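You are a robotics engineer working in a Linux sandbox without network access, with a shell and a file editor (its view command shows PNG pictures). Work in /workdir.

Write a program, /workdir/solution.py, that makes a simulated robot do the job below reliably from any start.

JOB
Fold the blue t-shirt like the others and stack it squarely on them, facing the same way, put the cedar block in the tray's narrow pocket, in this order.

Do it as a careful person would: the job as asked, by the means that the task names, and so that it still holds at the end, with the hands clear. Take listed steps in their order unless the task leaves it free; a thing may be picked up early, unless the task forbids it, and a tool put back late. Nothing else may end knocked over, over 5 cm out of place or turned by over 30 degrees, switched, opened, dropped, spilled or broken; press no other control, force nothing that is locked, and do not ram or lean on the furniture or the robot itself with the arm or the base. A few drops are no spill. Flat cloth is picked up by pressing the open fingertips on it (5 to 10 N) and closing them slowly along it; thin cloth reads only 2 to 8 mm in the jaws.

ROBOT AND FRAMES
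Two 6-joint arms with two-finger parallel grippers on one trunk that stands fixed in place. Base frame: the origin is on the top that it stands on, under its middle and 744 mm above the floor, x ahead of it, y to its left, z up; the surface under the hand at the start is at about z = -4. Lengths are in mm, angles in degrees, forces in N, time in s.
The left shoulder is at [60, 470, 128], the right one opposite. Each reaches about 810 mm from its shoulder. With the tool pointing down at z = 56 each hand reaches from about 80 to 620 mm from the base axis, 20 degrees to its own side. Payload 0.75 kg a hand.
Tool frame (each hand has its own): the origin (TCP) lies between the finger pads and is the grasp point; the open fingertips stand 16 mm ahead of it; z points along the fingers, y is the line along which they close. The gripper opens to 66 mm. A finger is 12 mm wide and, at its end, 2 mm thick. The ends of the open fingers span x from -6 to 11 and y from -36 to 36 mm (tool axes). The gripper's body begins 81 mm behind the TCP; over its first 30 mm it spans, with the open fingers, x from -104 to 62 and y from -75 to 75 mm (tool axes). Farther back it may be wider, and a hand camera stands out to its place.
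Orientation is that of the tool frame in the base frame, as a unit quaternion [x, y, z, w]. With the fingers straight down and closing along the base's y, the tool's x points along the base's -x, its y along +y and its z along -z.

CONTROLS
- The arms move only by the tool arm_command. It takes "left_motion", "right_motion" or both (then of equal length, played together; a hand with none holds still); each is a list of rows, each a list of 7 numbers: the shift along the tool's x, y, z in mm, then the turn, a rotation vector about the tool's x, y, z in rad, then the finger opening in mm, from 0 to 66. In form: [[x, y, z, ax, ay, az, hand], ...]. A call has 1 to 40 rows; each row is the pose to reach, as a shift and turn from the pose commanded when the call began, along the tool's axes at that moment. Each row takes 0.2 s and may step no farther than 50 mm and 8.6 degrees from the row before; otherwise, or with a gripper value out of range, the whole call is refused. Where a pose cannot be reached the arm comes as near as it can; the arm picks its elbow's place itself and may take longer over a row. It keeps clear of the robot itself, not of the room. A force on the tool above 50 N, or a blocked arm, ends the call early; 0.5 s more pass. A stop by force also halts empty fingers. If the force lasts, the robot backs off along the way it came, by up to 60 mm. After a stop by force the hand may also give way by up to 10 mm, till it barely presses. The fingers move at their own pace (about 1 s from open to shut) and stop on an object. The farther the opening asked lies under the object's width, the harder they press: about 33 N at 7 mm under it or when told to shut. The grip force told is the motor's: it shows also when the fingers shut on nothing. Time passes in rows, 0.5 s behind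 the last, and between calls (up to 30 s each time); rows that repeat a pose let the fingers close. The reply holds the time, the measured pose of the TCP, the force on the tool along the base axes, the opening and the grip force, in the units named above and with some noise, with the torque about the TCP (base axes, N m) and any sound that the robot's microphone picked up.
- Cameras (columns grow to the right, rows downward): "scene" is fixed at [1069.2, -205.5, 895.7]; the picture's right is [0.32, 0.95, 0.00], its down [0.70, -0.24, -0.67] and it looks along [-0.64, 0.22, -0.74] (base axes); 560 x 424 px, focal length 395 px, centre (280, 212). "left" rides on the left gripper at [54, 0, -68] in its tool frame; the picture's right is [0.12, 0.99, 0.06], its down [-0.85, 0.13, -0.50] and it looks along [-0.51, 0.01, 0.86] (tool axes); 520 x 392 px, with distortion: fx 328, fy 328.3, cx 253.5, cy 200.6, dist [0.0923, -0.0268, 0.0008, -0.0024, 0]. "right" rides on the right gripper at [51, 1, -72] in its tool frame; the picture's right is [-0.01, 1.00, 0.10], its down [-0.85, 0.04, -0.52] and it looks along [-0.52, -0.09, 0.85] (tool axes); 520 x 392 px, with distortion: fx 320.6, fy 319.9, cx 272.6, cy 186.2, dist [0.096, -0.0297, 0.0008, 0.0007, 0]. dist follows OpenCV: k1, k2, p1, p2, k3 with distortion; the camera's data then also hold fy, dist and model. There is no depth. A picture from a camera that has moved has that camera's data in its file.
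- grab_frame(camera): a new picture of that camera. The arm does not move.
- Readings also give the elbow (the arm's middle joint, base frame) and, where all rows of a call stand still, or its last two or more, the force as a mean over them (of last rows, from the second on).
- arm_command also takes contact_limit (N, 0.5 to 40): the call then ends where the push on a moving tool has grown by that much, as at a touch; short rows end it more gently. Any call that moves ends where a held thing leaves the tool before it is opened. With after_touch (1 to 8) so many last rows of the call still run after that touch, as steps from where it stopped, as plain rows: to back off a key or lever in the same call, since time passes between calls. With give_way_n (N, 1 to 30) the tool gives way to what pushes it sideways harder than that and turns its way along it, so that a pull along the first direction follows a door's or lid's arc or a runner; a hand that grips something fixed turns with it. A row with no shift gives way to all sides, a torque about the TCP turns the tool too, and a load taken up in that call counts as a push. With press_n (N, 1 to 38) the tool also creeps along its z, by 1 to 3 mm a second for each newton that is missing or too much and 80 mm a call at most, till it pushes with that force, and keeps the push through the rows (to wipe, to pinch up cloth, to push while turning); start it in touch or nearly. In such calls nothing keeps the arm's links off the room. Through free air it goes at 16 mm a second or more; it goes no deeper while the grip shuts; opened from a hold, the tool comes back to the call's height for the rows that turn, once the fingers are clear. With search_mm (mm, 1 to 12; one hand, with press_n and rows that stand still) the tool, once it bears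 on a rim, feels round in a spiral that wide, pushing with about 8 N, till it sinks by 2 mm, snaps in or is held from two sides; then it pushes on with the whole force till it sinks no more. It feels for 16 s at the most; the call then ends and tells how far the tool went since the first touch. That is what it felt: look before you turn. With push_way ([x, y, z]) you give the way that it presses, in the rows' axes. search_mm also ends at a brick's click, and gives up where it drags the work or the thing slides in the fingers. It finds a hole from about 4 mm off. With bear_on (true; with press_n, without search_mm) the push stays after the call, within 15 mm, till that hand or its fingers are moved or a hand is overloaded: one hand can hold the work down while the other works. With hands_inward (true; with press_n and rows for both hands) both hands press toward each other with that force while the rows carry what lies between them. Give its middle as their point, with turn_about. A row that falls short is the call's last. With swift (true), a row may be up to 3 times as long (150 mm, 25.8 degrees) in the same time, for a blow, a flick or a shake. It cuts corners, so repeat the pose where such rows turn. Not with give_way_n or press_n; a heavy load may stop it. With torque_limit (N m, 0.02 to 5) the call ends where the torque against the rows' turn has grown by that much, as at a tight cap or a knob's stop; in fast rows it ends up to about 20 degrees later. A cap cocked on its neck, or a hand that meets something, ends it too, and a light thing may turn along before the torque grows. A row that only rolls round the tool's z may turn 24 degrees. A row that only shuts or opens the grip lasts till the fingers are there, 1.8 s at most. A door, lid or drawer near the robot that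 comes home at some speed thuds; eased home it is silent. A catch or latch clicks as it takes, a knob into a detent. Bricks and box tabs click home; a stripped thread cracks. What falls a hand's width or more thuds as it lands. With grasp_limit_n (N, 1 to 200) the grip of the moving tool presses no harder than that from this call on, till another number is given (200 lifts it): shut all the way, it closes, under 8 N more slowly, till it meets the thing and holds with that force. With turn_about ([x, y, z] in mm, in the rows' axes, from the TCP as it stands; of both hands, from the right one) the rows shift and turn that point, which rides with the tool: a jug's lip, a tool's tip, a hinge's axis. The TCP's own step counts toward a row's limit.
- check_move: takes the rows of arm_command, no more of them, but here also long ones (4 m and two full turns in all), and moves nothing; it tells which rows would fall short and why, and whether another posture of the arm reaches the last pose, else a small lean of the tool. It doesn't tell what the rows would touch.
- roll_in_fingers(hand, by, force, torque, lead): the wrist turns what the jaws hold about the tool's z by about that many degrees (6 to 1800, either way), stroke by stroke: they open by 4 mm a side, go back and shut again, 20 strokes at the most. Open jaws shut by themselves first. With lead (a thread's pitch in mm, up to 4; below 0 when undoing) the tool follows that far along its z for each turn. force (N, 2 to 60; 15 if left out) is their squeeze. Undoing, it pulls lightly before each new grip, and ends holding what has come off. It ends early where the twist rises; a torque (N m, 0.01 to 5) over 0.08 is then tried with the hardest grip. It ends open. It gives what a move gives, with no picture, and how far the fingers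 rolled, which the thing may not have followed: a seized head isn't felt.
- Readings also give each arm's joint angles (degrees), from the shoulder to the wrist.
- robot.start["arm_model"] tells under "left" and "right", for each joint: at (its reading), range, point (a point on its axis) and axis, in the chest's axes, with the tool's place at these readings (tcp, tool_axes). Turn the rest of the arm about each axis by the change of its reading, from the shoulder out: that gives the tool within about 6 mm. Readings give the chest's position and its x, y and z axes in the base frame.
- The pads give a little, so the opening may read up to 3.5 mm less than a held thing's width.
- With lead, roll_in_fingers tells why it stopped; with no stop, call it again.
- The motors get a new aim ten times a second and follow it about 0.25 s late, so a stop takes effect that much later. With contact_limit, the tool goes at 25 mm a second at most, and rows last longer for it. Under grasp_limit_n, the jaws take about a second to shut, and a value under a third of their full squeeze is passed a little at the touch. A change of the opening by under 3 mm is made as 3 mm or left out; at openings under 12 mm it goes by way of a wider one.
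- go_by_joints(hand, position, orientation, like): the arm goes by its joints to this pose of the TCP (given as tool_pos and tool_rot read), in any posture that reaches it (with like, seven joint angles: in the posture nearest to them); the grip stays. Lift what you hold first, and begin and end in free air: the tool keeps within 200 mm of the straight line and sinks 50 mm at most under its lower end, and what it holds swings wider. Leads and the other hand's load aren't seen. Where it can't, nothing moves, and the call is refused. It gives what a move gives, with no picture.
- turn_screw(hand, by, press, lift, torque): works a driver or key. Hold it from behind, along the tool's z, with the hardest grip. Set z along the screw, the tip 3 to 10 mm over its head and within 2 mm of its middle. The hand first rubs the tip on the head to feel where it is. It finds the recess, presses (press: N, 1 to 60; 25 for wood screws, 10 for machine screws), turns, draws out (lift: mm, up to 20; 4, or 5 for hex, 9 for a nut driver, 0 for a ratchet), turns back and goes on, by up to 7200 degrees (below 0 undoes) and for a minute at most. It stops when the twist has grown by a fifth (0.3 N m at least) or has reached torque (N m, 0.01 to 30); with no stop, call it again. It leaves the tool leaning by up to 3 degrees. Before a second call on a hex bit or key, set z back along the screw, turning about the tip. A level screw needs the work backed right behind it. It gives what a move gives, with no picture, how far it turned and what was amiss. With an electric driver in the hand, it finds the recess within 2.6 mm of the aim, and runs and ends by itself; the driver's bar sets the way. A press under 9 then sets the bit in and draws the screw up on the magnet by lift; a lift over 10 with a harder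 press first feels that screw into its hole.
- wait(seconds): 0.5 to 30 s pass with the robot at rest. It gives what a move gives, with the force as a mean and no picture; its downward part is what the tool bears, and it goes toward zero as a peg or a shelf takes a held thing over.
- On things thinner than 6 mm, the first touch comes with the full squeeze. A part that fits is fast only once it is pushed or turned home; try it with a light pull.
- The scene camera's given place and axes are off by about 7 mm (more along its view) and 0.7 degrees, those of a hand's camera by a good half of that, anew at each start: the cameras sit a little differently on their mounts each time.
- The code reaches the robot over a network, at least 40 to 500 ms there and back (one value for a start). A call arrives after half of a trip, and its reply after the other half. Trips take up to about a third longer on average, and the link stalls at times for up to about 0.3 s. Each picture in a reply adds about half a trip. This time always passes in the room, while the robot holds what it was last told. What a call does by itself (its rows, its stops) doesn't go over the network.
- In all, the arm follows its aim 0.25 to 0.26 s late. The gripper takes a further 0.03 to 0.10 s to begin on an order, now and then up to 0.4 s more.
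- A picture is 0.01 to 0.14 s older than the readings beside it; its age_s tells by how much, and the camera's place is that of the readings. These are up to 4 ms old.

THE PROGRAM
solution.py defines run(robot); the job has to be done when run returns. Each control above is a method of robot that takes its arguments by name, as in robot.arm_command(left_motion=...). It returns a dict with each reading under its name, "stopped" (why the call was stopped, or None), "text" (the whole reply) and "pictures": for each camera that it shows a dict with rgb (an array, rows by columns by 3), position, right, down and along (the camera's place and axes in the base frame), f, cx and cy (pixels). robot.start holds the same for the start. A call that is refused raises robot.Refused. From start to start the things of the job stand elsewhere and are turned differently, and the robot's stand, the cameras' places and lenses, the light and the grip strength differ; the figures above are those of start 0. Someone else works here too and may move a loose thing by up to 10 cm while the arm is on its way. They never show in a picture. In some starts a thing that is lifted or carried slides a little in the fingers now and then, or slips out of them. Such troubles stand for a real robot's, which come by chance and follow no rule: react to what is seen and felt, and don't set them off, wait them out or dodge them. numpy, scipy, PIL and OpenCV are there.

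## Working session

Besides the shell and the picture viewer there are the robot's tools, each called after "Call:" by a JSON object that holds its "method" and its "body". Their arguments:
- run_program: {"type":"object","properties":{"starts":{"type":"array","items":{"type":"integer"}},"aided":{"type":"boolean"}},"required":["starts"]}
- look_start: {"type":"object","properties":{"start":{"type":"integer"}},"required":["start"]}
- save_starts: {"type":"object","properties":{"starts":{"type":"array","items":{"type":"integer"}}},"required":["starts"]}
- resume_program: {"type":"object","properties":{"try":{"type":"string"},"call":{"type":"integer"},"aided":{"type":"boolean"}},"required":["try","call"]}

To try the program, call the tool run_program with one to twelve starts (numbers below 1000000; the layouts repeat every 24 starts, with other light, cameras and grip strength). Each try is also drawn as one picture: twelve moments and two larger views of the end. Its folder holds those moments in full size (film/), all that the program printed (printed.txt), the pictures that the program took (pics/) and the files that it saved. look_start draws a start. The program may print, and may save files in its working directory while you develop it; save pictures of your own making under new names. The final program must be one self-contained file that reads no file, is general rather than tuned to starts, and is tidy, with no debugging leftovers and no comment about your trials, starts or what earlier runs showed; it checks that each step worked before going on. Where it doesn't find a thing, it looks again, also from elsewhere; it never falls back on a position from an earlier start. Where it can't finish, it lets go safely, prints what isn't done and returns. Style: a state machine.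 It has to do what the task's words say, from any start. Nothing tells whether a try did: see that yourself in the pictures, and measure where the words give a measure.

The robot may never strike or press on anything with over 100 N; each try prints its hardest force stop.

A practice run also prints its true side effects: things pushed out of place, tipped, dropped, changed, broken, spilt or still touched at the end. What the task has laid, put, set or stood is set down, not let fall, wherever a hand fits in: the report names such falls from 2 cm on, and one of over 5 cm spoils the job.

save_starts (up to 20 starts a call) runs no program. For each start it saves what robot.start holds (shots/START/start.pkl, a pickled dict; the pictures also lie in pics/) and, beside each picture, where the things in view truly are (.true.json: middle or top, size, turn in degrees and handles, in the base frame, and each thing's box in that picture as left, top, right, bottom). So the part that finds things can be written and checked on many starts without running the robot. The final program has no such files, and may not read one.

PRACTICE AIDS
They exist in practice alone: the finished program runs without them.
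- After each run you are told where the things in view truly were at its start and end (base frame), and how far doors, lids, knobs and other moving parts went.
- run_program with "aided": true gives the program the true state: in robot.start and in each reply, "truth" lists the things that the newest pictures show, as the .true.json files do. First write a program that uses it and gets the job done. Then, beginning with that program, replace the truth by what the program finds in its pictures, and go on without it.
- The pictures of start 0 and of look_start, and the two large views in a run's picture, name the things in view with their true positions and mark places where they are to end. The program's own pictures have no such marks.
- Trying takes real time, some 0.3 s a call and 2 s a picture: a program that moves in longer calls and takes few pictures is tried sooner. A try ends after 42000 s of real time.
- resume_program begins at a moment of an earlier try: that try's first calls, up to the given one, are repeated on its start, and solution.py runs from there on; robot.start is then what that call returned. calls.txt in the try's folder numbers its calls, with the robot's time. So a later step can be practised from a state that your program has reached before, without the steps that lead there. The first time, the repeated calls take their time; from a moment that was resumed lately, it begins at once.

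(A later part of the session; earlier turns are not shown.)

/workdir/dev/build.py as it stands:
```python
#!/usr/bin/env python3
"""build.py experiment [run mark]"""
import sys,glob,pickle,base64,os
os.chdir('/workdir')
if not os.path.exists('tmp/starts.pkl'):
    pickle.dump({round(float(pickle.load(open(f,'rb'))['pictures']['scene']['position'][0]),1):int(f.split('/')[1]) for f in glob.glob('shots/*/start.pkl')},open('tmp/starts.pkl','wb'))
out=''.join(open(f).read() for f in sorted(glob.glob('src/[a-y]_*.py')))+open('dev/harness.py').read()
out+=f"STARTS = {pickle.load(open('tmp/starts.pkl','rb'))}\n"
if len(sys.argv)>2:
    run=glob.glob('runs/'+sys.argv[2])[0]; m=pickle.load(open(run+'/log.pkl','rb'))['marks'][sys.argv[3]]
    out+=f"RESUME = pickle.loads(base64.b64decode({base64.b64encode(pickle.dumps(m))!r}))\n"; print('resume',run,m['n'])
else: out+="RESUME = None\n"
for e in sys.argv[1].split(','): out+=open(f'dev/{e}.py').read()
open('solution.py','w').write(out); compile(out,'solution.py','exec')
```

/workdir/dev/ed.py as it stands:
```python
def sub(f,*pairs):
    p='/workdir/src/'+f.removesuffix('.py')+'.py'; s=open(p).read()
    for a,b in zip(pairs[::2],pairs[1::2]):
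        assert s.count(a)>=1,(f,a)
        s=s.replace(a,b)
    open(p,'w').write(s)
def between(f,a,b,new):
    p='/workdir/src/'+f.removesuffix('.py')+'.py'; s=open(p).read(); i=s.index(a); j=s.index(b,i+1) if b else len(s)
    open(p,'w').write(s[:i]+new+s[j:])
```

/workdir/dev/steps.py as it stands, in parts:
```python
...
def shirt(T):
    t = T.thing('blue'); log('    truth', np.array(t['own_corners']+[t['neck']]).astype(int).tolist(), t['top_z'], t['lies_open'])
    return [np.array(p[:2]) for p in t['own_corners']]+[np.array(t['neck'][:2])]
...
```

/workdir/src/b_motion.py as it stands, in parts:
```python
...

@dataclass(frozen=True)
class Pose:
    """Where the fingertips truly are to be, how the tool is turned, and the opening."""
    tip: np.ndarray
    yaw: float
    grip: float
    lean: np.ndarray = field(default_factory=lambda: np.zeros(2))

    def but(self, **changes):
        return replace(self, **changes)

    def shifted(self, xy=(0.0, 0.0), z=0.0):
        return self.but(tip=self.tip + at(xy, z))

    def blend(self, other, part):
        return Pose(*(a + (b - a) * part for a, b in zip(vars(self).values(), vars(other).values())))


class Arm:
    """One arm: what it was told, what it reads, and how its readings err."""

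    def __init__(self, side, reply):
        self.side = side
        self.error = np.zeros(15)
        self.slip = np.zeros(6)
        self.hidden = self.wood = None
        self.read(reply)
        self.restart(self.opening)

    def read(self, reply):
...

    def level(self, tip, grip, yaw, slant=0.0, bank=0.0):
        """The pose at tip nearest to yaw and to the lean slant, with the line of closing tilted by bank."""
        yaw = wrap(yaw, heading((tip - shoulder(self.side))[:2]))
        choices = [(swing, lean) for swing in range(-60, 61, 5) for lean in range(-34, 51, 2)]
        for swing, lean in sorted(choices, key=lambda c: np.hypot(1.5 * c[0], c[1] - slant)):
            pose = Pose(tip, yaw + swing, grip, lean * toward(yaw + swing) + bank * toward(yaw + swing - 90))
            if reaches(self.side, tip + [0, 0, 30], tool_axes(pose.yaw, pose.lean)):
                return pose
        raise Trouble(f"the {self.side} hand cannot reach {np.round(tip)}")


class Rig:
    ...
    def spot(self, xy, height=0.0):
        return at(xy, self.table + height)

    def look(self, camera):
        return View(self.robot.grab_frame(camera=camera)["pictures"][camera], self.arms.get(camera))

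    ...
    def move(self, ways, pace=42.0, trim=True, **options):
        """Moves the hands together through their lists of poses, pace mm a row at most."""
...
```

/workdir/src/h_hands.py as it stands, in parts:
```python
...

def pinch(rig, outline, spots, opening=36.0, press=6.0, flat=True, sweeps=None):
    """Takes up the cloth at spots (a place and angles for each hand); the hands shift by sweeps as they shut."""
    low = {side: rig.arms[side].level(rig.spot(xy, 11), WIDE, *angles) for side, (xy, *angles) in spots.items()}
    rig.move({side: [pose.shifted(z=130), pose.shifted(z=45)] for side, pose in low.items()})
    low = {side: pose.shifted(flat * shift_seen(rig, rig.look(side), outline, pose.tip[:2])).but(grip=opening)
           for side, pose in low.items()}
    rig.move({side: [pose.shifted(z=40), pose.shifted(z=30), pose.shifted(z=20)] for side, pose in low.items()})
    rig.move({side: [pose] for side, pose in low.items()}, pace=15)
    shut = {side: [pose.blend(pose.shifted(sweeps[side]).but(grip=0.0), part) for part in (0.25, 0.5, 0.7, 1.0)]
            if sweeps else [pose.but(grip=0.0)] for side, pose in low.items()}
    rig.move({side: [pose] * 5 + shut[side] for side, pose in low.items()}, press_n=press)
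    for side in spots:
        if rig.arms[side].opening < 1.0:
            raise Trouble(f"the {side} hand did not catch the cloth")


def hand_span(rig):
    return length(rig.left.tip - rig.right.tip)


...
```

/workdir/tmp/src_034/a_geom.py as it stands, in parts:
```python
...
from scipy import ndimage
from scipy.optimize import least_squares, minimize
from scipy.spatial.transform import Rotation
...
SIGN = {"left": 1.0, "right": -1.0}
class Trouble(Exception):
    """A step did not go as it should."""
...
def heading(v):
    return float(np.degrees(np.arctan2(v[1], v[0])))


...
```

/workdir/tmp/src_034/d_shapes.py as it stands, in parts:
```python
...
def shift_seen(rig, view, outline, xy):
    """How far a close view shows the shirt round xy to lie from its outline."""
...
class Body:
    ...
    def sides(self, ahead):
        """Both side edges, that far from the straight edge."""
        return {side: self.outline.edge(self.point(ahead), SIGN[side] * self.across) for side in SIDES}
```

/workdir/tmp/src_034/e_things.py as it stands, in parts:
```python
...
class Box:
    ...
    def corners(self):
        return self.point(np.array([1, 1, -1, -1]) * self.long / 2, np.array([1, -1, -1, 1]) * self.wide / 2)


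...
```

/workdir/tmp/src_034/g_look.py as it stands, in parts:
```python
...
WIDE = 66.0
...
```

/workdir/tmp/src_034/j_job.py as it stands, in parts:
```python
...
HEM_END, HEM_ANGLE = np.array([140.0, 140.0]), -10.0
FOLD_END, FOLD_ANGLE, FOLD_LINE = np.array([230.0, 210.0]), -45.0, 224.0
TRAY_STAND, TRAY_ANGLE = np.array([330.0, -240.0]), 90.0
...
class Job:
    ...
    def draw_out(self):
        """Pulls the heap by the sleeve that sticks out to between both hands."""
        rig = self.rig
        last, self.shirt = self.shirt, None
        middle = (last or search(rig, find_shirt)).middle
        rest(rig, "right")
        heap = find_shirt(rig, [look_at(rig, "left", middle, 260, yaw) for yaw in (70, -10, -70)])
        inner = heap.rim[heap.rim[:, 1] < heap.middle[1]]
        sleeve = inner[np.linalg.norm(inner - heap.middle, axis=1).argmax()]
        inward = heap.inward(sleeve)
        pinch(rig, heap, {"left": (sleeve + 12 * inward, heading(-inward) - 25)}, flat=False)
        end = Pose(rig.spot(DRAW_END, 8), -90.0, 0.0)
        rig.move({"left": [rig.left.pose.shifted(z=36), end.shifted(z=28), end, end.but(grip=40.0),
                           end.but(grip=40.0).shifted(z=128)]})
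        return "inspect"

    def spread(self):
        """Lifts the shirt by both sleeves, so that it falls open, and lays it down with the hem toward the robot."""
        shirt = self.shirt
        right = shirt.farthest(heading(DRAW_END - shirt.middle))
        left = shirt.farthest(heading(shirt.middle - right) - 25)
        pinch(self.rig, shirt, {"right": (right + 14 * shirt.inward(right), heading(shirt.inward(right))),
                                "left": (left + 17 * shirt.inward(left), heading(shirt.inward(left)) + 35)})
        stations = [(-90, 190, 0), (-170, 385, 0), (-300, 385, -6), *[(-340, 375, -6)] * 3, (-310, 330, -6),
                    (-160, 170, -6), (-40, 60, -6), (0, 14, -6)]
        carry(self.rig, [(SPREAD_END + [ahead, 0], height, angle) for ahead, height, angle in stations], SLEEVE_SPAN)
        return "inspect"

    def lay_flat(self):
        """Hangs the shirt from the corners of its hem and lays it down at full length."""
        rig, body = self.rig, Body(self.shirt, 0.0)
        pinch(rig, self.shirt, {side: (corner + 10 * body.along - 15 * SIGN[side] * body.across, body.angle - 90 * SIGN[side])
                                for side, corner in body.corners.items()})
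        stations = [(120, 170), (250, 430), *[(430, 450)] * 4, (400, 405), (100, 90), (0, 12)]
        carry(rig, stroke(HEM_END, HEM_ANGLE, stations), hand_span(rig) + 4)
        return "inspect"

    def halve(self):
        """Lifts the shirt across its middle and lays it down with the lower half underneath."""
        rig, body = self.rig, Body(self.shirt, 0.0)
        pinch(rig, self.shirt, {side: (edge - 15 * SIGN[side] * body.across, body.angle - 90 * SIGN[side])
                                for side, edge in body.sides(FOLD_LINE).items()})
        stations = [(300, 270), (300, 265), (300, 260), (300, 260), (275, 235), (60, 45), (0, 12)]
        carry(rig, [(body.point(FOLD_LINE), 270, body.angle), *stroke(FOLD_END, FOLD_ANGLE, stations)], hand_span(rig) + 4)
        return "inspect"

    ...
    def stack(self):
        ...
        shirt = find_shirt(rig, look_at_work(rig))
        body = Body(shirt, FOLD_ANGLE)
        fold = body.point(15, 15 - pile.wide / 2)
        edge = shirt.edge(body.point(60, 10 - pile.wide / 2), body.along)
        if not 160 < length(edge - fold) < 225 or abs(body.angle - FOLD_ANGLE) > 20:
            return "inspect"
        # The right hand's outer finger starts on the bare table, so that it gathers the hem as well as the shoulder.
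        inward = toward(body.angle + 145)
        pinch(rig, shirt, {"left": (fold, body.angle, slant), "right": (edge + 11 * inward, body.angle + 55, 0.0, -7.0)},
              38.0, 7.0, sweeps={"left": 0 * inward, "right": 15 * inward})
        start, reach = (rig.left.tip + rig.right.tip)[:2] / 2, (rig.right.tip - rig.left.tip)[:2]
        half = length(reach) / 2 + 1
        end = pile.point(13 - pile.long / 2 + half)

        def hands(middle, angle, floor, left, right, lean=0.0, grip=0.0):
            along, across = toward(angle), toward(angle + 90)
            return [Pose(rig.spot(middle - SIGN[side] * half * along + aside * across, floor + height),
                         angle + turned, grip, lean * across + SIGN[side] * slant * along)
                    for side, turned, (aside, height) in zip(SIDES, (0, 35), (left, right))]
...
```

View /workdir/tmp/v.png

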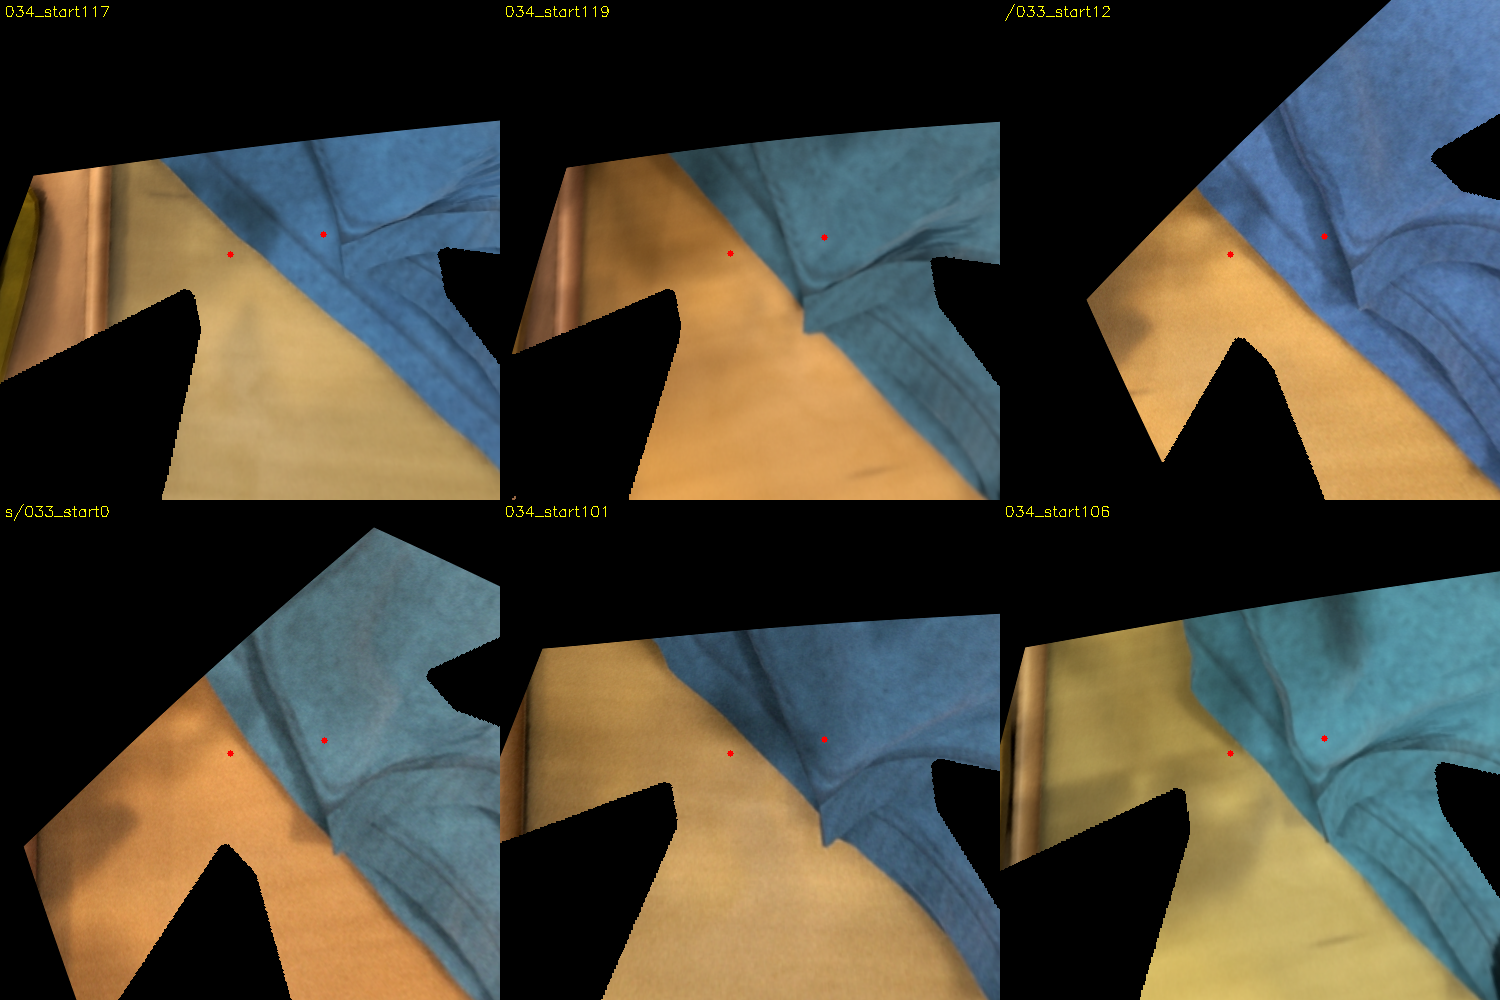

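```bash
cd /workdir/dev; python3 - <<'E'
from ed import *
between('h_hands','def pinch','def hand_span','''@dataclass(frozen=True)
class Nip:
    """Where and how a hand takes up cloth; it shifts by sweep as it shuts."""
    place: np.ndarray
    yaw: float
    slant: float = 0.0
    bank: float = 0.0
    opening: float = 36.0
    sweep: np.ndarray = field(default_factory=lambda: np.zeros(2))


def pinch(rig, outline, nips, press=6.0, flat=True):
    """Takes up the cloth with a nip for each hand; on flat cloth a close view corrects the places."""
    low = {side: rig.arms[side].level(rig.spot(nip.place, 11), WIDE, nip.yaw, nip.slant, nip.bank)
           for side, nip in nips.items()}
    rig.move({side: [pose.shifted(z=130), pose.shifted(z=45)] for side, pose in low.items()})
    for side, nip in nips.items():
        low[side] = low[side].shifted(flat * shift_seen(rig, rig.look(side), outline, nip.place)).but(grip=nip.opening)
    rig.move({side: [pose.shifted(z=z) for z in (40, 30, 20)] for side, pose in low.items()})
    rig.move({side: [pose] for side, pose in low.items()}, pace=15)
    parts = [0.0] * 5 + ([0.25, 0.5, 0.7, 1.0] if any(nip.sweep.any() for nip in nips.values()) else [1.0])
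    rig.move({side: [pose.blend(pose.shifted(nips[side].sweep).but(grip=0.0), part) for part in parts]
              for side, pose in low.items()}, press_n=press)
    for side in nips:
        if rig.arms[side].opening < 1.0:
            raise Trouble(f"the {side} hand did not catch the cloth")


''')
sub('j_job','-45.0, 224.0','-45.0, 221.5',
'{"left": (sleeve + 12 * inward, heading(-inward) - 25)}','{"left": Nip(sleeve + 12 * inward, heading(-inward) - 25)}',
'"right": (right + 14','"right": Nip(right + 14','"left": (left + 17','"left": Nip(left + 17',
'''        pinch(rig, self.shirt, {side: (corner + 10 * body.along - 15 * SIGN[side] * body.across, body.angle - 90 * SIGN[side])
                                for side, corner in body.corners.items()})
''','''        pinch(rig, self.shirt, side_nips(body, {side: corner + 10 * body.along for side, corner in body.corners.items()}))
''','''        pinch(rig, self.shirt, {side: (edge - 15 * SIGN[side] * body.across, body.angle - 90 * SIGN[side])
                                for side, edge in body.sides(FOLD_LINE).items()})
''','''        pinch(rig, self.shirt, side_nips(body, body.sides(FOLD_LINE)))
''','''        pinch(rig, shirt, {"left": (fold, body.angle, slant), "right": (edge + 11 * inward, body.angle + 55, 0.0, -7.0)},
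              38.0, 7.0, sweeps={"left": 0 * inward, "right": 15 * inward})
''','''        nips = {"left": Nip(fold, body.angle, slant, opening=38.0),
                "right": Nip(edge + 14 * inward, body.angle + 55, bank=-7.0, opening=44.0, sweep=16 * inward)}
        pinch(rig, shirt, nips, press=7.0)
''')
sub('h_hands','def hand_span(rig):','''def side_nips(body, edges):
    """Nips just inside a point on each side edge of the shirt."""
    return {side: Nip(edge - 15 * SIGN[side] * body.across, body.angle - 90 * SIGN[side]) for side, edge in edges.items()}


def hand_span(rig):''')
sub('b_motion','def level(self, tip, grip, yaw, slant=0.0, bank=0.0)','def level(self, tip, grip, yaw, slant, bank)')
sub('a_geom','import least_squares, minimize','import least_squares')
E
cd ..; cat src/c_sight.py; cat dev/fake.py | head -60
```

```text
# ---------------------------------------------------------------- the cameras

class Grid:
    """A raster over the table: rows run along x, columns along y."""

    def __init__(self, low, high, cell):
        self.low, self.cell = np.array(low, float), cell
        self.xy = np.stack(np.meshgrid(*(np.arange(a, b, cell) for a, b in zip(low, high)), indexing="ij"), -1)

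    def index(self, xy):
        return (np.asarray(xy) - self.low) / self.cell

    def place(self, index):
        return self.low + np.asarray(index) * self.cell

    def sample(self, image, xy):
        return ndimage.map_coordinates(np.asarray(image, np.float32), np.moveaxis(self.index(xy), -1, 0),
                                       order=1, mode="nearest")


class View:
    """A picture and the place that it was taken from."""

    def __init__(self, picture, arm=None):
        self.rgb = np.asarray(picture["rgb"], np.float32)
        self.lens = np.array([[picture["f"], 0, picture["cx"] - 0.5],
                              [0, picture.get("fy", picture["f"]), picture["cy"] - 0.5], [0, 0, 1]])
        self.distortion = np.array(picture.get("dist", np.zeros(5)), float)
        u, _, v = np.linalg.svd(np.stack([picture["right"], picture["down"], picture["along"]], 1))
        self.position, self.axes = np.array(picture["position"], float), u @ v
        self.arm = arm
        if arm:
            self.joints = arm.joints
            self.mount = arm.axes.T @ (self.position - arm.tcp), arm.axes.T @ self.axes
            self.position, self.axes = camera_pose(arm, self.joints, self.mount, arm.error)

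    def rays(self, pixels):
        """Directions of pixels (column, row) in the camera's own axes."""
        flat = cv2.undistortPoints(np.asarray(pixels, float).reshape(-1, 1, 2), self.lens, self.distortion)
        return unit(np.c_[flat.reshape(-1, 2), np.ones(len(flat))])

    def on_plane(self, pixels, z):
        rays = self.rays(pixels) @ self.axes.T
        return self.position[:2] + rays[:, :2] * (z - self.position[2]) / np.minimum(rays[:, 2:], -0.05)

    def pixels(self, points):
        local = (points - self.position) @ self.axes
        depth = np.maximum(local[..., 2], 1e-3)
        x, y = local[..., 0] / depth, local[..., 1] / depth
        k1, k2, p1, p2, k3 = self.distortion
        r2 = np.minimum(x * x + y * y, 1.6)
        gain = 1 + r2 * (k1 + r2 * (k2 + r2 * k3))
        bent = np.stack([x * gain + 2 * p1 * x * y + p2 * (r2 + 2 * x * x),
                         y * gain + 2 * p2 * x * y + p1 * (r2 + 2 * y * y)], -1)
        return np.where((r2 < 1.6)[..., None], bent * self.lens.diagonal()[:2] + self.lens[:2, 2], -1e4)

    def from_above(self, grid, z, *images):
        """The images, which match the picture, as they would lie on the plane at height z."""
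        where = self.pixels(np.dstack([grid.xy, np.full(grid.xy.shape[:2], z)])).astype(np.float32)
        return [cv2.remap(np.asarray(image, np.float32), where, None, cv2.INTER_LINEAR) for image in images]


def camera_mount(mount, error):
    return mount[0] + error[12:15], turn(error[9:12]) @ mount[1]


def camera_pose(arm, joints, mount, error):
    tcp, axes = pose_of(arm.side, joints + arm.misreading(joints, error))
    place, own_axes = camera_mount(mount, error)
    return tcp + np.einsum("...ij,...j->...i", axes, place), axes @ own_axes


def blur(image, sigma):
    return cv2.GaussianBlur(np.asarray(image, np.float32), (0, 0), sigma)


def disc(radius):
    return cv2.getStructuringElement(cv2.MORPH_ELLIPSE, (2 * int(radius) + 1,) * 2)


def grown(mask, radius):
    return cv2.dilate(mask.astype(np.uint8), disc(radius)) > 0


def shrunk(mask, radius):
    return cv2.erode(mask.astype(np.uint8), disc(radius)) > 0


def tint(rgb, sigma=0.8):
    """Red and blue over green as logarithms, which shade leaves nearly alone, and the brightness."""
    soft = blur(rgb, sigma)
    logs = np.log(soft + 6.0)
    return logs[..., [0, 2]] - logs[..., 1:2], soft.max(2)


# ---------------------------------------------------------------- calibration

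ERROR_SPREAD = np.array([1.0, 0.8, 0.8, 2.5, 2.5, 2.5, 0.4, 0.4, 0.4, 0.35, 0.35, 0.35, 4.0, 4.0, 4.0])
FINGER_CORNERS = np.array([[7.0, -33.3, 16.5], [7.0, 33.3, 16.5]])


def finger_corners(views):
    """Rays to the open fingers' inner corners, which keep their place in a hand's pictures."""
    view = views[0]
    bright = blur(np.percentile([v.rgb.max(2) for v in views], 80, axis=0), 1.0)
    view.arm.hidden = grown(bright < 0.5 * np.percentile(bright, 80), 5)
    place, axes = camera_mount(view.mount, view.arm.error)
    corners = []
    for corner in FINGER_CORNERS:
        local = (np.array([corner, corner + [0.0, -np.sign(corner[1]), 3.0]]) - place) @ axes
        guess, beyond = view.pixels(view.position + local @ view.axes.T)
        origin = np.maximum(guess.astype(int) - 45, 0)
        window = bright[origin[1]:origin[1] + 90, origin[0]:origin[0] + 90]
        dark = np.argwhere(window < np.percentile(window, [1, 80]).mean())[:, ::-1] + origin
        corners.append(dark[np.argsort(dark @ (beyond - guess))[-3:]].mean(0))
    return view.rays(corners)


def grain_map(view, grid, z):
    """The bare table's grain as seen from above, and where it was seen."""
    colour, bright = tint(view.rgb, 1.5)
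    bare = shrunk((np.linalg.norm(colour - view.arm.wood, axis=2) < 0.16) & (bright > 0.55 * np.percentile(bright, 80)), 5)
    grey, seen = view.from_above(grid, z, blur(np.log(view.rgb.mean(2) + 6.0), 0.7), bare)
    seen = (seen > 0.99) & (np.linalg.norm(grid.xy - view.position[:2], axis=2) < 1.2 * (view.position[2] - z))
    grain = blur((grey - blur(grey * seen, 3.5) / (blur(seen, 3.5) + 1e-3)) * seen, 0.6) * seen
    return (grain / np.sqrt(blur(grain**2, 14) / (blur(seen, 14) + 1e-3) + 1e-6)).astype(np.float32), seen


def grain_matches(maps, grid, search):
    """Patches that two maps share: both maps' numbers, both places, and how sharp the match is."""
    half, reach = 24, int(search / grid.cell)
    cover = [cv2.blur(seen.astype(np.float32), (2 * half + 1,) * 2, borderType=cv2.BORDER_CONSTANT) for _, seen in maps]
    padded = [np.pad(grain, half + reach) for grain, _ in maps]
    matches = []
    for i in range(len(maps)):
        for j in range(i):
            shared = np.argwhere((np.minimum(cover[i], cover[j]) > 0.75)[::30, ::30]) * 30
            for r, c in shared[::1 + len(shared) // 10]:
                patch = padded[i][r + reach:r + reach + 2 * half + 1, c + reach:c + reach + 2 * half + 1]
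                area = padded[j][r:r + 2 * (half + reach) + 1, c:c + 2 * (half + reach) + 1]
                fit = cv2.matchTemplate(area, patch, cv2.TM_CCORR_NORMED)
                a, b = np.unravel_index(fit.argmax(), fit.shape)
                if fit[a, b] < 0.35 or not (0 < a < 2 * reach and 0 < b < 2 * reach):
                    continue
                p = fit[a - 1:a + 2, b - 1:b + 2]
                cross = (p[0, 2] + p[2, 0] - p[0, 0] - p[2, 2]) / 4
                curve = np.array([[2 * p[1, 1] - p[0, 1] - p[2, 1], cross], [cross, 2 * p[1, 1] - p[1, 0] - p[1, 2]]])
                if np.linalg.det(curve) > 1e-6:
                    fine = np.clip(np.linalg.solve(curve, [p[2, 1] - p[0, 1], p[1, 2] - p[1, 0]]) / 2, -1, 1)
                    matches.append((i, j, grid.place([r, c]), grid.place(fine + [r + a - reach, c + b - reach]),
                                    np.linalg.cholesky(curve / np.trace(curve)).T))
    return matches


def calibrate(rig, views):
    """Finds the arms' misreadings and the table's height that make all views of the grain agree."""
    grid = Grid((40, -420), (640, 420), 2.0)
    groups = [[view for view in views if view.arm is arm] for arm in rig.arms.values()]
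    views = groups[0] + groups[1]
    joints = [np.array([view.joints for view in group]) for group in groups]
    mounts = [[np.array(part) for part in zip(*(view.mount for view in group))] for group in groups]
    corners = [finger_corners(group) for group in groups]
    for group in groups:
        group[0].arm.wood = np.median([tint(view.rgb)[0][20:130, 160:360] for view in group], axis=(0, 1, 2))

    def unpack(x):
        errors = x[:-1].reshape(2, -1) * ERROR_SPREAD
        poses = [camera_pose(*args) for args in zip(rig.arms.values(), joints, mounts, errors)]
        return errors, *(np.concatenate(part) for part in zip(*poses)), -4.0 + 6.0 * x[-1]

    def gaps(x):
        _, places, axes, z = unpack(x)
        ends = []
        for index, rays in sights:
            rays = np.einsum("nij,nj->ni", axes[index], rays)
            ends.append(places[index, :2] + rays[:, :2] * (z - places[index, 2:]) / rays[:, 2:])
        return np.einsum("nij,nj->ni", sharpness, ends[0] - ends[1])

    def misfit(x, scale):
        gap = gaps(x)
        parts = [x, 0.5 * (gap / np.sqrt(1 + (gap**2).sum(1, keepdims=True) / scale**2)).ravel()]
        for group, rays, error in zip(groups, corners, unpack(x)[0]):
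            place, axes = camera_mount(group[0].mount, error)
            parts.append(250.0 * (unit((FINGER_CORNERS - place) @ axes) - rays).ravel())
        return np.concatenate(parts)

    x = np.r_[np.concatenate([arm.error / ERROR_SPREAD for arm in rig.arms.values()]), (rig.table + 4.0) / 6.0]
    for search, scales in ((70, (25.0, 6.0)), (20, (5.0, 2.0)), (8, (1.2,))):
        matches = grain_matches([grain_map(view, grid, rig.table) for view in views], grid, search)
        if len(matches) < 30:
            raise Trouble("the cameras saw too little of the table")
        first, second, here, there, sharpness = map(np.array, zip(*matches))
        _, places, axes, z = unpack(x)
        sights = [(index, np.einsum("nji,nj->ni", axes[index], np.c_[xy, np.full(len(xy), z)] - places[index]))
                  for index, xy in ((first, here), (second, there))]
        for scale in scales:
            x = least_squares(misfit, x, args=(scale,), max_nfev=20).x
        (rig.left.error, rig.right.error), places, axes, rig.table = unpack(x)
        for view, position, own_axes in zip(views, places, axes):
            view.position, view.axes = position, own_axes
    return float(np.median(np.linalg.norm(gaps(x), axis=1)))


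"""dry run of solution.py against an ideal arm"""
import sys,pickle,os,numpy as np
from scipy.spatial.transform import Rotation as Rot
os.makedirs('/workdir/tmp/dry',exist_ok=True); os.chdir('/workdir/tmp/dry')
sys.path.insert(0,'/workdir'); import solution as S
class Fake:
    class Refused(Exception): pass
    def __init__(s,n):
        sys.path.insert(0,'/workdir/dev'); import vis
        s.start=pickle.load(open(f'/workdir/shots/{n}/start.pkl','rb')); s.start['truth']=list(vis.truth(n).values()); s.cur=dict(s.start)
    def grab_frame(s,camera): return s.start
    def check_move(s,**k): return dict(text='ok')
    def go_by_joints(s,hand,position,orientation,like):
        s.cur[hand+'_tool_pos']=position; s.cur[hand+'_tool_rot']=orientation; return dict(s.cur)
    def arm_command(s,**kw):
        for h in('left','right'):
            rows=kw.get(h+'_motion')
            if not rows: continue
            p=np.array(s.cur[h+'_tool_pos']); R=Rot.from_quat(s.cur[h+'_tool_rot']); prev=np.zeros(7)
            for r in np.array(rows):
                assert np.linalg.norm(r[:3]-prev[:3])<=50 and np.degrees((Rot.from_rotvec(prev[3:6]).inv()*Rot.from_rotvec(r[3:6])).magnitude())<=8.6; prev=r
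                q=S.joints_of(h,p+R.apply(r[:3]),(R*Rot.from_rotvec(r[3:6])).as_matrix())
                if abs(q[5])>172 or abs(q[3])>100 or q[4]<10 or q[1]>69: print('limit',h,np.round(q),np.round(p+R.apply(r[:3])))
            s.cur[h+'_tool_pos']=p+R.apply(r[:3]); s.cur[h+'_tool_rot']=(R*Rot.from_rotvec(r[3:6])).as_quat(); s.cur[h+'_grip_width']=max(r[6],Fake.least); n=len(rows)
        s.cur['time']=round(s.cur['time']+.5+.2*n,1)
        return dict(s.cur)
S.calibrate=lambda *a:0
if os.path.exists("/workdir/tmp/mock.py"): exec(open("/workdir/tmp/mock.py").read())
for n in sys.argv[1:]: print(n); S.run(Fake(int(n)))
```

```bash
cd /workdir; python3 dev/build.py g6,probe; timeout 550 python3 dev/fake.py 4 2>&1 | tail -8; grep "^==" tmp/dry/dev.txt | tr '\n' ' '
```

```text
4
  bow 20 80  bow 20 100Done.
== gauge 0 == survey 44 == park_block 54 == draw_out 73 == inspect 89 == spread 98 == inspect+ 105 == lay_flat 114 == inspect++ 121 == halve 130 == inspect+++ 137 == fetch_tray 146 == fetch_tray+ 161 == stack 170 == smooth 187 == check_stack 191 == return_tray 200 == return_tray+ 217 == place_block 224 == end 240 
```

Call:
{"method": "run_program", "body": {"starts": [120,126,129,131,132,133,135,137,139,140,141,142], "aided": true}}

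```text
start 120: the program ran to its end; ended at 403 s after 248 calls; force stops 0; side effects: none; picture: runs/041_start120/film.png
truly, at the start (base frame, mm): blue whale t-shirt middle [613.0, 427.0, 26.0], its own corners (two of the hem, then the upper outer ends) [[581.0, 417.0, 4.0], [606.0, 409.0, -3.0], [667.0, 338.0, -3.0], [591.0, 528.0, -3.0]], the middle of its top edge [658.0, 442.0, -3.0], 21% lying open; cedar block middle [403.0, 456.0, 7.0], turned -170.0 degrees; tray's narrow pocket top [443.0, -392.0, 1.0], turned 113.0 degrees; bamboo wardrobe tray middle [557.0, -343.0, 4.0], turned 113.0 degrees; folded green t-shirt middle [608.0, -343.0, 30.0]; folded yellow t-shirt middle [590.0, -328.0, 10.0]
truly, at the end (base frame, mm): blue whale t-shirt middle [617.0, -336.0, 51.0], its own corners (two of the hem, then the upper outer ends) [[539.0, -403.0, 42.0], [520.0, -349.0, 42.0], [602.0, -398.0, 48.0], [570.0, -300.0, 39.0]], the middle of its top edge [523.0, -395.0, 46.0], 26% lying open; cedar block middle [451.0, -399.0, 12.0], turned 116.0 degrees; tray's narrow pocket top [446.0, -393.0, 1.0], turned 116.0 degrees; bamboo wardrobe tray middle [558.0, -339.0, 4.0], turned 116.0 degrees; folded green t-shirt middle [610.0, -337.0, 27.0]; folded yellow t-shirt middle [590.0, -323.0, 10.0]
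Done.

start 126: the program ran to its end; ended at 420 s after 276 calls; force stops 0; side effects: none; picture: runs/041_start126/film.png
truly, at the start (base frame, mm): blue whale t-shirt middle [384.0, 557.0, 27.0], its own corners (two of the hem, then the upper outer ends) [[360.0, 533.0, 5.0], [386.0, 538.0, -2.0], [474.0, 505.0, -2.0], [316.0, 635.0, -2.0]], the middle of its top edge [416.0, 591.0, -1.0], 21% lying open; cedar block middle [208.0, 496.0, 7.0], turned -57.0 degrees; tray's narrow pocket top [372.0, -263.0, 2.0], turned 106.0 degrees; bamboo wardrobe tray middle [499.0, -227.0, 5.0], turned 106.0 degrees; folded green t-shirt middle [533.0, -218.0, 32.0]; folded yellow t-shirt middle [534.0, -215.0, 12.0]
truly, at the end (base frame, mm): blue whale t-shirt middle [551.0, -205.0, 52.0], its own corners (two of the hem, then the upper outer ends) [[452.0, -267.0, 43.0], [448.0, -206.0, 43.0], [530.0, -243.0, 56.0], [528.0, -166.0, 42.0]], the middle of its top edge [450.0, -236.0, 59.0], 27% lying open; cedar block middle [376.0, -257.0, 13.0], turned 106.0 degrees; tray's narrow pocket top [374.0, -254.0, 2.0], turned 108.0 degrees; bamboo wardrobe tray middle [499.0, -214.0, 5.0], turned 108.0 degrees; folded green t-shirt middle [537.0, -207.0, 30.0]; folded yellow t-shirt middle [539.0, -204.0, 11.0]
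Done.

start 129: the program ran to its end; ended at 497 s after 292 calls; force stops 0; side effects: none; picture: runs/041_start129/film.png
truly, at the start (base frame, mm): blue whale t-shirt middle [418.0, 425.0, 23.0], its own corners (two of the hem, then the upper outer ends) [[387.0, 411.0, 1.0], [413.0, 406.0, -6.0], [482.0, 343.0, -6.0], [384.0, 522.0, -6.0]], the middle of its top edge [460.0, 445.0, -6.0], 22% lying open; cedar block middle [249.0, 303.0, 5.0], turned 10.0 degrees; tray's narrow pocket top [234.0, -342.0, -2.0], turned 92.0 degrees; folded green t-shirt middle [399.0, -339.0, 27.0]; folded yellow t-shirt middle [401.0, -336.0, 8.0]; bamboo wardrobe tray middle [364.0, -339.0, 1.0], turned 92.0 degrees
truly, at the end (base frame, mm): blue whale t-shirt middle [418.0, -336.0, 48.0], its own corners (two of the hem, then the upper outer ends) [[319.0, -361.0, 39.0], [320.0, -292.0, 38.0], [389.0, -375.0, 45.0], [402.0, -297.0, 36.0]], the middle of its top edge [304.0, -330.0, 47.0], 27% lying open; cedar block middle [244.0, -331.0, 10.0], turned -89.0 degrees; tray's narrow pocket top [244.0, -328.0, -2.0], turned 93.0 degrees; folded green t-shirt middle [409.0, -334.0, 26.0]; folded yellow t-shirt middle [411.0, -331.0, 7.0]; bamboo wardrobe tray middle [373.0, -323.0, 1.0], turned 93.0 degrees
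place_block: the block does not lie where it was seen
Done.

start 131: the program ran to its end; ended at 414 s after 285 calls; force stops 0; side effects: none; picture: runs/041_start131/film.png
truly, at the start (base frame, mm): blue whale t-shirt middle [621.0, 252.0, 22.0], its own corners (two of the hem, then the upper outer ends) [[588.0, 245.0, 0.0], [613.0, 235.0, -7.0], [668.0, 159.0, -7.0], [607.0, 355.0, -6.0]], the middle of its top edge [667.0, 264.0, -6.0], 21% lying open; cedar block middle [421.0, 310.0, 4.0], turned 159.0 degrees; tray's narrow pocket top [263.0, -390.0, -3.0], turned 59.0 degrees; bamboo wardrobe tray middle [377.0, -459.0, 0.0], turned 59.0 degrees
truly, at the end (base frame, mm): blue whale t-shirt middle [417.0, -492.0, 48.0], its own corners (two of the hem, then the upper outer ends) [[320.0, -445.0, 38.0], [368.0, -390.0, 38.0], [386.0, -490.0, 52.0], [436.0, -455.0, 34.0]], the middle of its top edge [326.0, -429.0, 49.0], 28% lying open; cedar block middle [279.0, -387.0, 9.0], turned 59.0 degrees; tray's narrow pocket top [278.0, -383.0, -3.0], turned 59.0 degrees; folded green t-shirt middle [417.0, -484.0, 25.0]; bamboo wardrobe tray middle [392.0, -453.0, 0.0], turned 59.0 degrees; folded yellow t-shirt middle [420.0, -484.0, 7.0]
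draw_out: the left hand did not catch the cloth
Done.

start 132: the program ran to its end; ended at 366 s after 249 calls; force stops 0; side effects: none; picture: runs/041_start132/film.png
truly, at the start (base frame, mm): blue whale t-shirt middle [566.0, 341.0, 21.0], its own corners (two of the hem, then the upper outer ends) [[533.0, 333.0, -1.0], [558.0, 324.0, -8.0], [616.0, 250.0, -8.0], [548.0, 443.0, -8.0]], the middle of its top edge [611.0, 354.0, -7.0], 21% lying open; cedar block middle [349.0, 348.0, 2.0], turned 131.0 degrees; tray's narrow pocket top [457.0, -387.0, -4.0], turned 89.0 degrees
truly, at the end (base frame, mm): blue whale t-shirt middle [626.0, -390.0, 46.0], its own corners (two of the hem, then the upper outer ends) [[533.0, -407.0, 36.0], [532.0, -349.0, 36.0], [599.0, -410.0, 47.0], [615.0, -349.0, 33.0]], the middle of its top edge [513.0, -386.0, 39.0], 28% lying open; cedar block middle [463.0, -383.0, 7.0], turned -86.0 degrees; tray's narrow pocket top [462.0, -382.0, -4.0], turned 90.0 degrees; bamboo wardrobe tray middle [581.0, -381.0, -2.0], turned 90.0 degrees; folded green t-shirt middle [612.0, -386.0, 24.0]; folded yellow t-shirt middle [614.0, -383.0, 5.0]
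Done.

start 133: the program ran to its end; ended at 477 s after 278 calls; force stops 0; side effects: none; picture: runs/041_start133/film.png
truly, at the start (base frame, mm): blue whale t-shirt middle [484.0, 461.0, 24.0], its own corners (two of the hem, then the upper outer ends) [[453.0, 447.0, 2.0], [479.0, 443.0, -5.0], [549.0, 380.0, -5.0], [449.0, 559.0, -5.0]], the middle of its top edge [526.0, 482.0, -5.0], 21% lying open; cedar block middle [335.0, 424.0, 5.0], turned 54.0 degrees; tray's narrow pocket top [468.0, -338.0, -2.0], turned 71.0 degrees; folded green t-shirt middle [610.0, -388.0, 28.0]; bamboo wardrobe tray middle [580.0, -376.0, 1.0], turned 71.0 degrees; folded yellow t-shirt middle [613.0, -386.0, 8.0]
truly, at the end (base frame, mm): blue whale t-shirt middle [618.0, -387.0, 47.0], its own corners (two of the hem, then the upper outer ends) [[520.0, -355.0, 39.0], [549.0, -293.0, 41.0], [568.0, -392.0, 51.0], [635.0, -334.0, 34.0]], the middle of its top edge [509.0, -368.0, 53.0], 27% lying open; cedar block middle [478.0, -326.0, 9.0], turned -106.0 degrees; tray's narrow pocket top [477.0, -324.0, -2.0], turned 73.0 degrees; folded green t-shirt middle [616.0, -378.0, 26.0]; bamboo wardrobe tray middle [590.0, -359.0, 1.0], turned 73.0 degrees; folded yellow t-shirt middle [619.0, -376.0, 8.0]
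park_block: the cedar block is not in sight
Done.

start 135: the program ran to its end; ended at 417 s after 251 calls; force stops 0; side effects: none; picture: runs/041_start135/film.png
truly, at the start (base frame, mm): blue whale t-shirt middle [495.0, 348.0, 29.0], its own corners (two of the hem, then the upper outer ends) [[470.0, 326.0, 7.0], [496.0, 328.0, 0.0], [580.0, 287.0, -1.0], [435.0, 432.0, 0.0]], the middle of its top edge [530.0, 379.0, 0.0], 21% lying open; cedar block middle [354.0, 332.0, 9.0], turned -40.0 degrees; tray's narrow pocket top [338.0, -435.0, 3.0], turned 87.0 degrees; folded green t-shirt middle [497.0, -443.0, 33.0]; bamboo wardrobe tray middle [463.0, -441.0, 6.0], turned 87.0 degrees; folded yellow t-shirt middle [499.0, -441.0, 13.0]
truly, at the end (base frame, mm): blue whale t-shirt middle [500.0, -441.0, 52.0], its own corners (two of the hem, then the upper outer ends) [[385.0, -461.0, 42.0], [411.0, -388.0, 44.0], [469.0, -475.0, 51.0], [475.0, -385.0, 41.0]], the middle of its top edge [394.0, -439.0, 50.0], 27% lying open; cedar block middle [341.0, -432.0, 14.0], turned 89.0 degrees; tray's narrow pocket top [343.0, -431.0, 3.0], turned 89.0 degrees; folded green t-shirt middle [503.0, -437.0, 31.0]; bamboo wardrobe tray middle [468.0, -434.0, 6.0], turned 89.0 degrees; folded yellow t-shirt middle [505.0, -435.0, 13.0]
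Done.

start 137: the program ran to its end; ended at 443 s after 278 calls; force stops 0; side effects: none; picture: runs/041_start137/film.png
truly, at the start (base frame, mm): blue whale t-shirt middle [581.0, 341.0, 30.0], its own corners (two of the hem, then the upper outer ends) [[549.0, 332.0, 8.0], [574.0, 323.0, 1.0], [635.0, 252.0, 1.0], [560.0, 443.0, 1.0]], the middle of its top edge [626.0, 356.0, 1.0], 21% lying open; cedar block middle [416.0, 396.0, 10.0], turned -104.0 degrees; tray's narrow pocket top [287.0, -400.0, 5.0], turned 78.0 degrees
truly, at the end (base frame, mm): blue whale t-shirt middle [461.0, -437.0, 54.0], its own corners (two of the hem, then the upper outer ends) [[360.0, -446.0, 45.0], [374.0, -390.0, 45.0], [404.0, -462.0, 51.0], [446.0, -384.0, 40.0]], the middle of its top edge [348.0, -428.0, 48.0], 27% lying open; cedar block middle [296.0, -391.0, 16.0], turned 85.0 degrees; tray's narrow pocket top [294.0, -389.0, 5.0], turned 83.0 degrees; folded green t-shirt middle [450.0, -432.0, 32.0]; bamboo wardrobe tray middle [424.0, -404.0, 8.0], turned 83.0 degrees; folded yellow t-shirt middle [452.0, -430.0, 14.0]
Done.

start 139: the program ran to its end; ended at 370 s after 254 calls; force stops 0; side effects: none; picture: runs/041_start139/film.png
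truly, at the start (base frame, mm): blue whale t-shirt middle [333.0, 363.0, 29.0], its own corners (two of the hem, then the upper outer ends) [[300.0, 357.0, 6.0], [324.0, 346.0, -1.0], [377.0, 269.0, -1.0], [322.0, 466.0, 0.0]], the middle of its top edge [379.0, 373.0, 0.0], 21% lying open; cedar block middle [205.0, 291.0, 8.0], turned -67.0 degrees; tray's narrow pocket top [286.0, -477.0, 3.0], turned 113.0 degrees; folded green t-shirt middle [436.0, -415.0, 33.0]; folded yellow t-shirt middle [437.0, -411.0, 13.0]; bamboo wardrobe tray middle [404.0, -427.0, 6.0], turned 113.0 degrees
truly, at the end (base frame, mm): blue whale t-shirt middle [456.0, -392.0, 55.0], its own corners (two of the hem, then the upper outer ends) [[388.0, -442.0, 45.0], [376.0, -417.0, 46.0], [438.0, -446.0, 51.0], [423.0, -363.0, 42.0]], the middle of its top edge [353.0, -450.0, 48.0], 28% lying open; cedar block middle [291.0, -473.0, 13.0], turned 117.0 degrees; tray's narrow pocket top [292.0, -470.0, 3.0], turned 117.0 degrees; folded green t-shirt middle [437.0, -395.0, 31.0]; bamboo wardrobe tray middle [406.0, -413.0, 6.0], turned 117.0 degrees; folded yellow t-shirt middle [438.0, -392.0, 12.0]
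Done.

start 140: the program ran to its end; ended at 367 s after 267 calls; force stops 0; side effects: none; picture: runs/041_start140/film.png
truly, at the start (base frame, mm): blue whale t-shirt middle [381.0, 499.0, 28.0], its own corners (two of the hem, then the upper outer ends) [[355.0, 477.0, 6.0], [381.0, 480.0, -1.0], [466.0, 439.0, -1.0], [320.0, 583.0, 0.0]], the middle of its top edge [416.0, 530.0, 0.0], 21% lying open; cedar block middle [171.0, 365.0, 9.0], turned -90.0 degrees; tray's narrow pocket top [309.0, -424.0, 3.0], turned 102.0 degrees; folded green t-shirt middle [466.0, -400.0, 32.0]; folded yellow t-shirt middle [468.0, -397.0, 13.0]; bamboo wardrobe tray middle [430.0, -399.0, 6.0], turned 102.0 degrees
truly, at the end (base frame, mm): blue whale t-shirt middle [479.0, -390.0, 52.0], its own corners (two of the hem, then the upper outer ends) [[383.0, -450.0, 44.0], [375.0, -379.0, 45.0], [456.0, -434.0, 56.0], [451.0, -349.0, 42.0]], the middle of its top edge [375.0, -416.0, 50.0], 28% lying open; cedar block middle [315.0, -419.0, 14.0], turned 103.0 degrees; tray's narrow pocket top [315.0, -419.0, 3.0], turned 103.0 degrees; folded green t-shirt middle [472.0, -393.0, 31.0]; bamboo wardrobe tray middle [435.0, -391.0, 6.0], turned 103.0 degrees; folded yellow t-shirt middle [474.0, -390.0, 12.0]
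Done.

start 141: the program ran to its end; ended at 393 s after 250 calls; force stops 0; side effects: none; picture: runs/041_start141/film.png
truly, at the start (base frame, mm): blue whale t-shirt middle [593.0, 334.0, 26.0], its own corners (two of the hem, then the upper outer ends) [[562.0, 321.0, 4.0], [588.0, 315.0, -3.0], [655.0, 251.0, -3.0], [561.0, 432.0, -3.0]], the middle of its top edge [636.0, 353.0, -3.0], 21% lying open; cedar block middle [419.0, 431.0, 7.0], turned -179.0 degrees; tray's narrow pocket top [323.0, -448.0, 1.0], turned 91.0 degrees
truly, at the end (base frame, mm): blue whale t-shirt middle [494.0, -452.0, 52.0], its own corners (two of the hem, then the upper outer ends) [[398.0, -462.0, 42.0], [414.0, -391.0, 48.0], [455.0, -463.0, 55.0], [483.0, -405.0, 38.0]], the middle of its top edge [382.0, -448.0, 44.0], 28% lying open; cedar block middle [324.0, -448.0, 13.0], turned 91.0 degrees; tray's narrow pocket top [327.0, -447.0, 1.0], turned 90.0 degrees; folded green t-shirt middle [485.0, -450.0, 29.0]; bamboo wardrobe tray middle [461.0, -446.0, 4.0], turned 90.0 degrees; folded yellow t-shirt middle [487.0, -448.0, 10.0]
Done.

start 142: the program ran to its end; ended at 271 s after 188 calls; force stops 0; side effects: none; picture: runs/041_start142/film.png
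truly, at the start (base frame, mm): blue whale t-shirt middle [452.0, 491.0, 25.0], its own corners (two of the hem, then the upper outer ends) [[422.0, 475.0, 3.0], [449.0, 472.0, -4.0], [522.0, 414.0, -4.0], [411.0, 586.0, -3.0]], the middle of its top edge [493.0, 514.0, -3.0], 22% lying open; cedar block middle [248.0, 483.0, 6.0], turned 149.0 degrees; tray's narrow pocket top [405.0, -231.0, 0.0], turned 84.0 degrees; folded green t-shirt middle [554.0, -247.0, 29.0]; bamboo wardrobe tray middle [523.0, -243.0, 2.0], turned 84.0 degrees; folded yellow t-shirt middle [557.0, -245.0, 9.0]
truly, at the end (base frame, mm): blue whale t-shirt middle [452.0, 491.0, 25.0], its own corners (two of the hem, then the upper outer ends) [[422.0, 475.0, 3.0], [449.0, 472.0, -4.0], [522.0, 414.0, -4.0], [411.0, 586.0, -3.0]], the middle of its top edge [493.0, 514.0, -3.0], 22% lying open; cedar block middle [248.0, 483.0, 6.0], turned 149.0 degrees; tray's narrow pocket top [405.0, -231.0, 0.0], turned 84.0 degrees; folded green t-shirt middle [554.0, -247.0, 29.0]; bamboo wardrobe tray middle [523.0, -243.0, 2.0], turned 84.0 degrees; folded yellow t-shirt middle [557.0, -245.0, 9.0]
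park_block: the cedar block is not in sight
park_block: the cedar block is not in sight
park_block: the cedar block is not in sight
park_block: the cedar block is not in sight
park_block: the cedar block is not in sight
park_block: the cedar block is not in sight
Not done: the blue shirt is not folded squarely on the pile; the cedar block is not in the tray's narrow pocket
```

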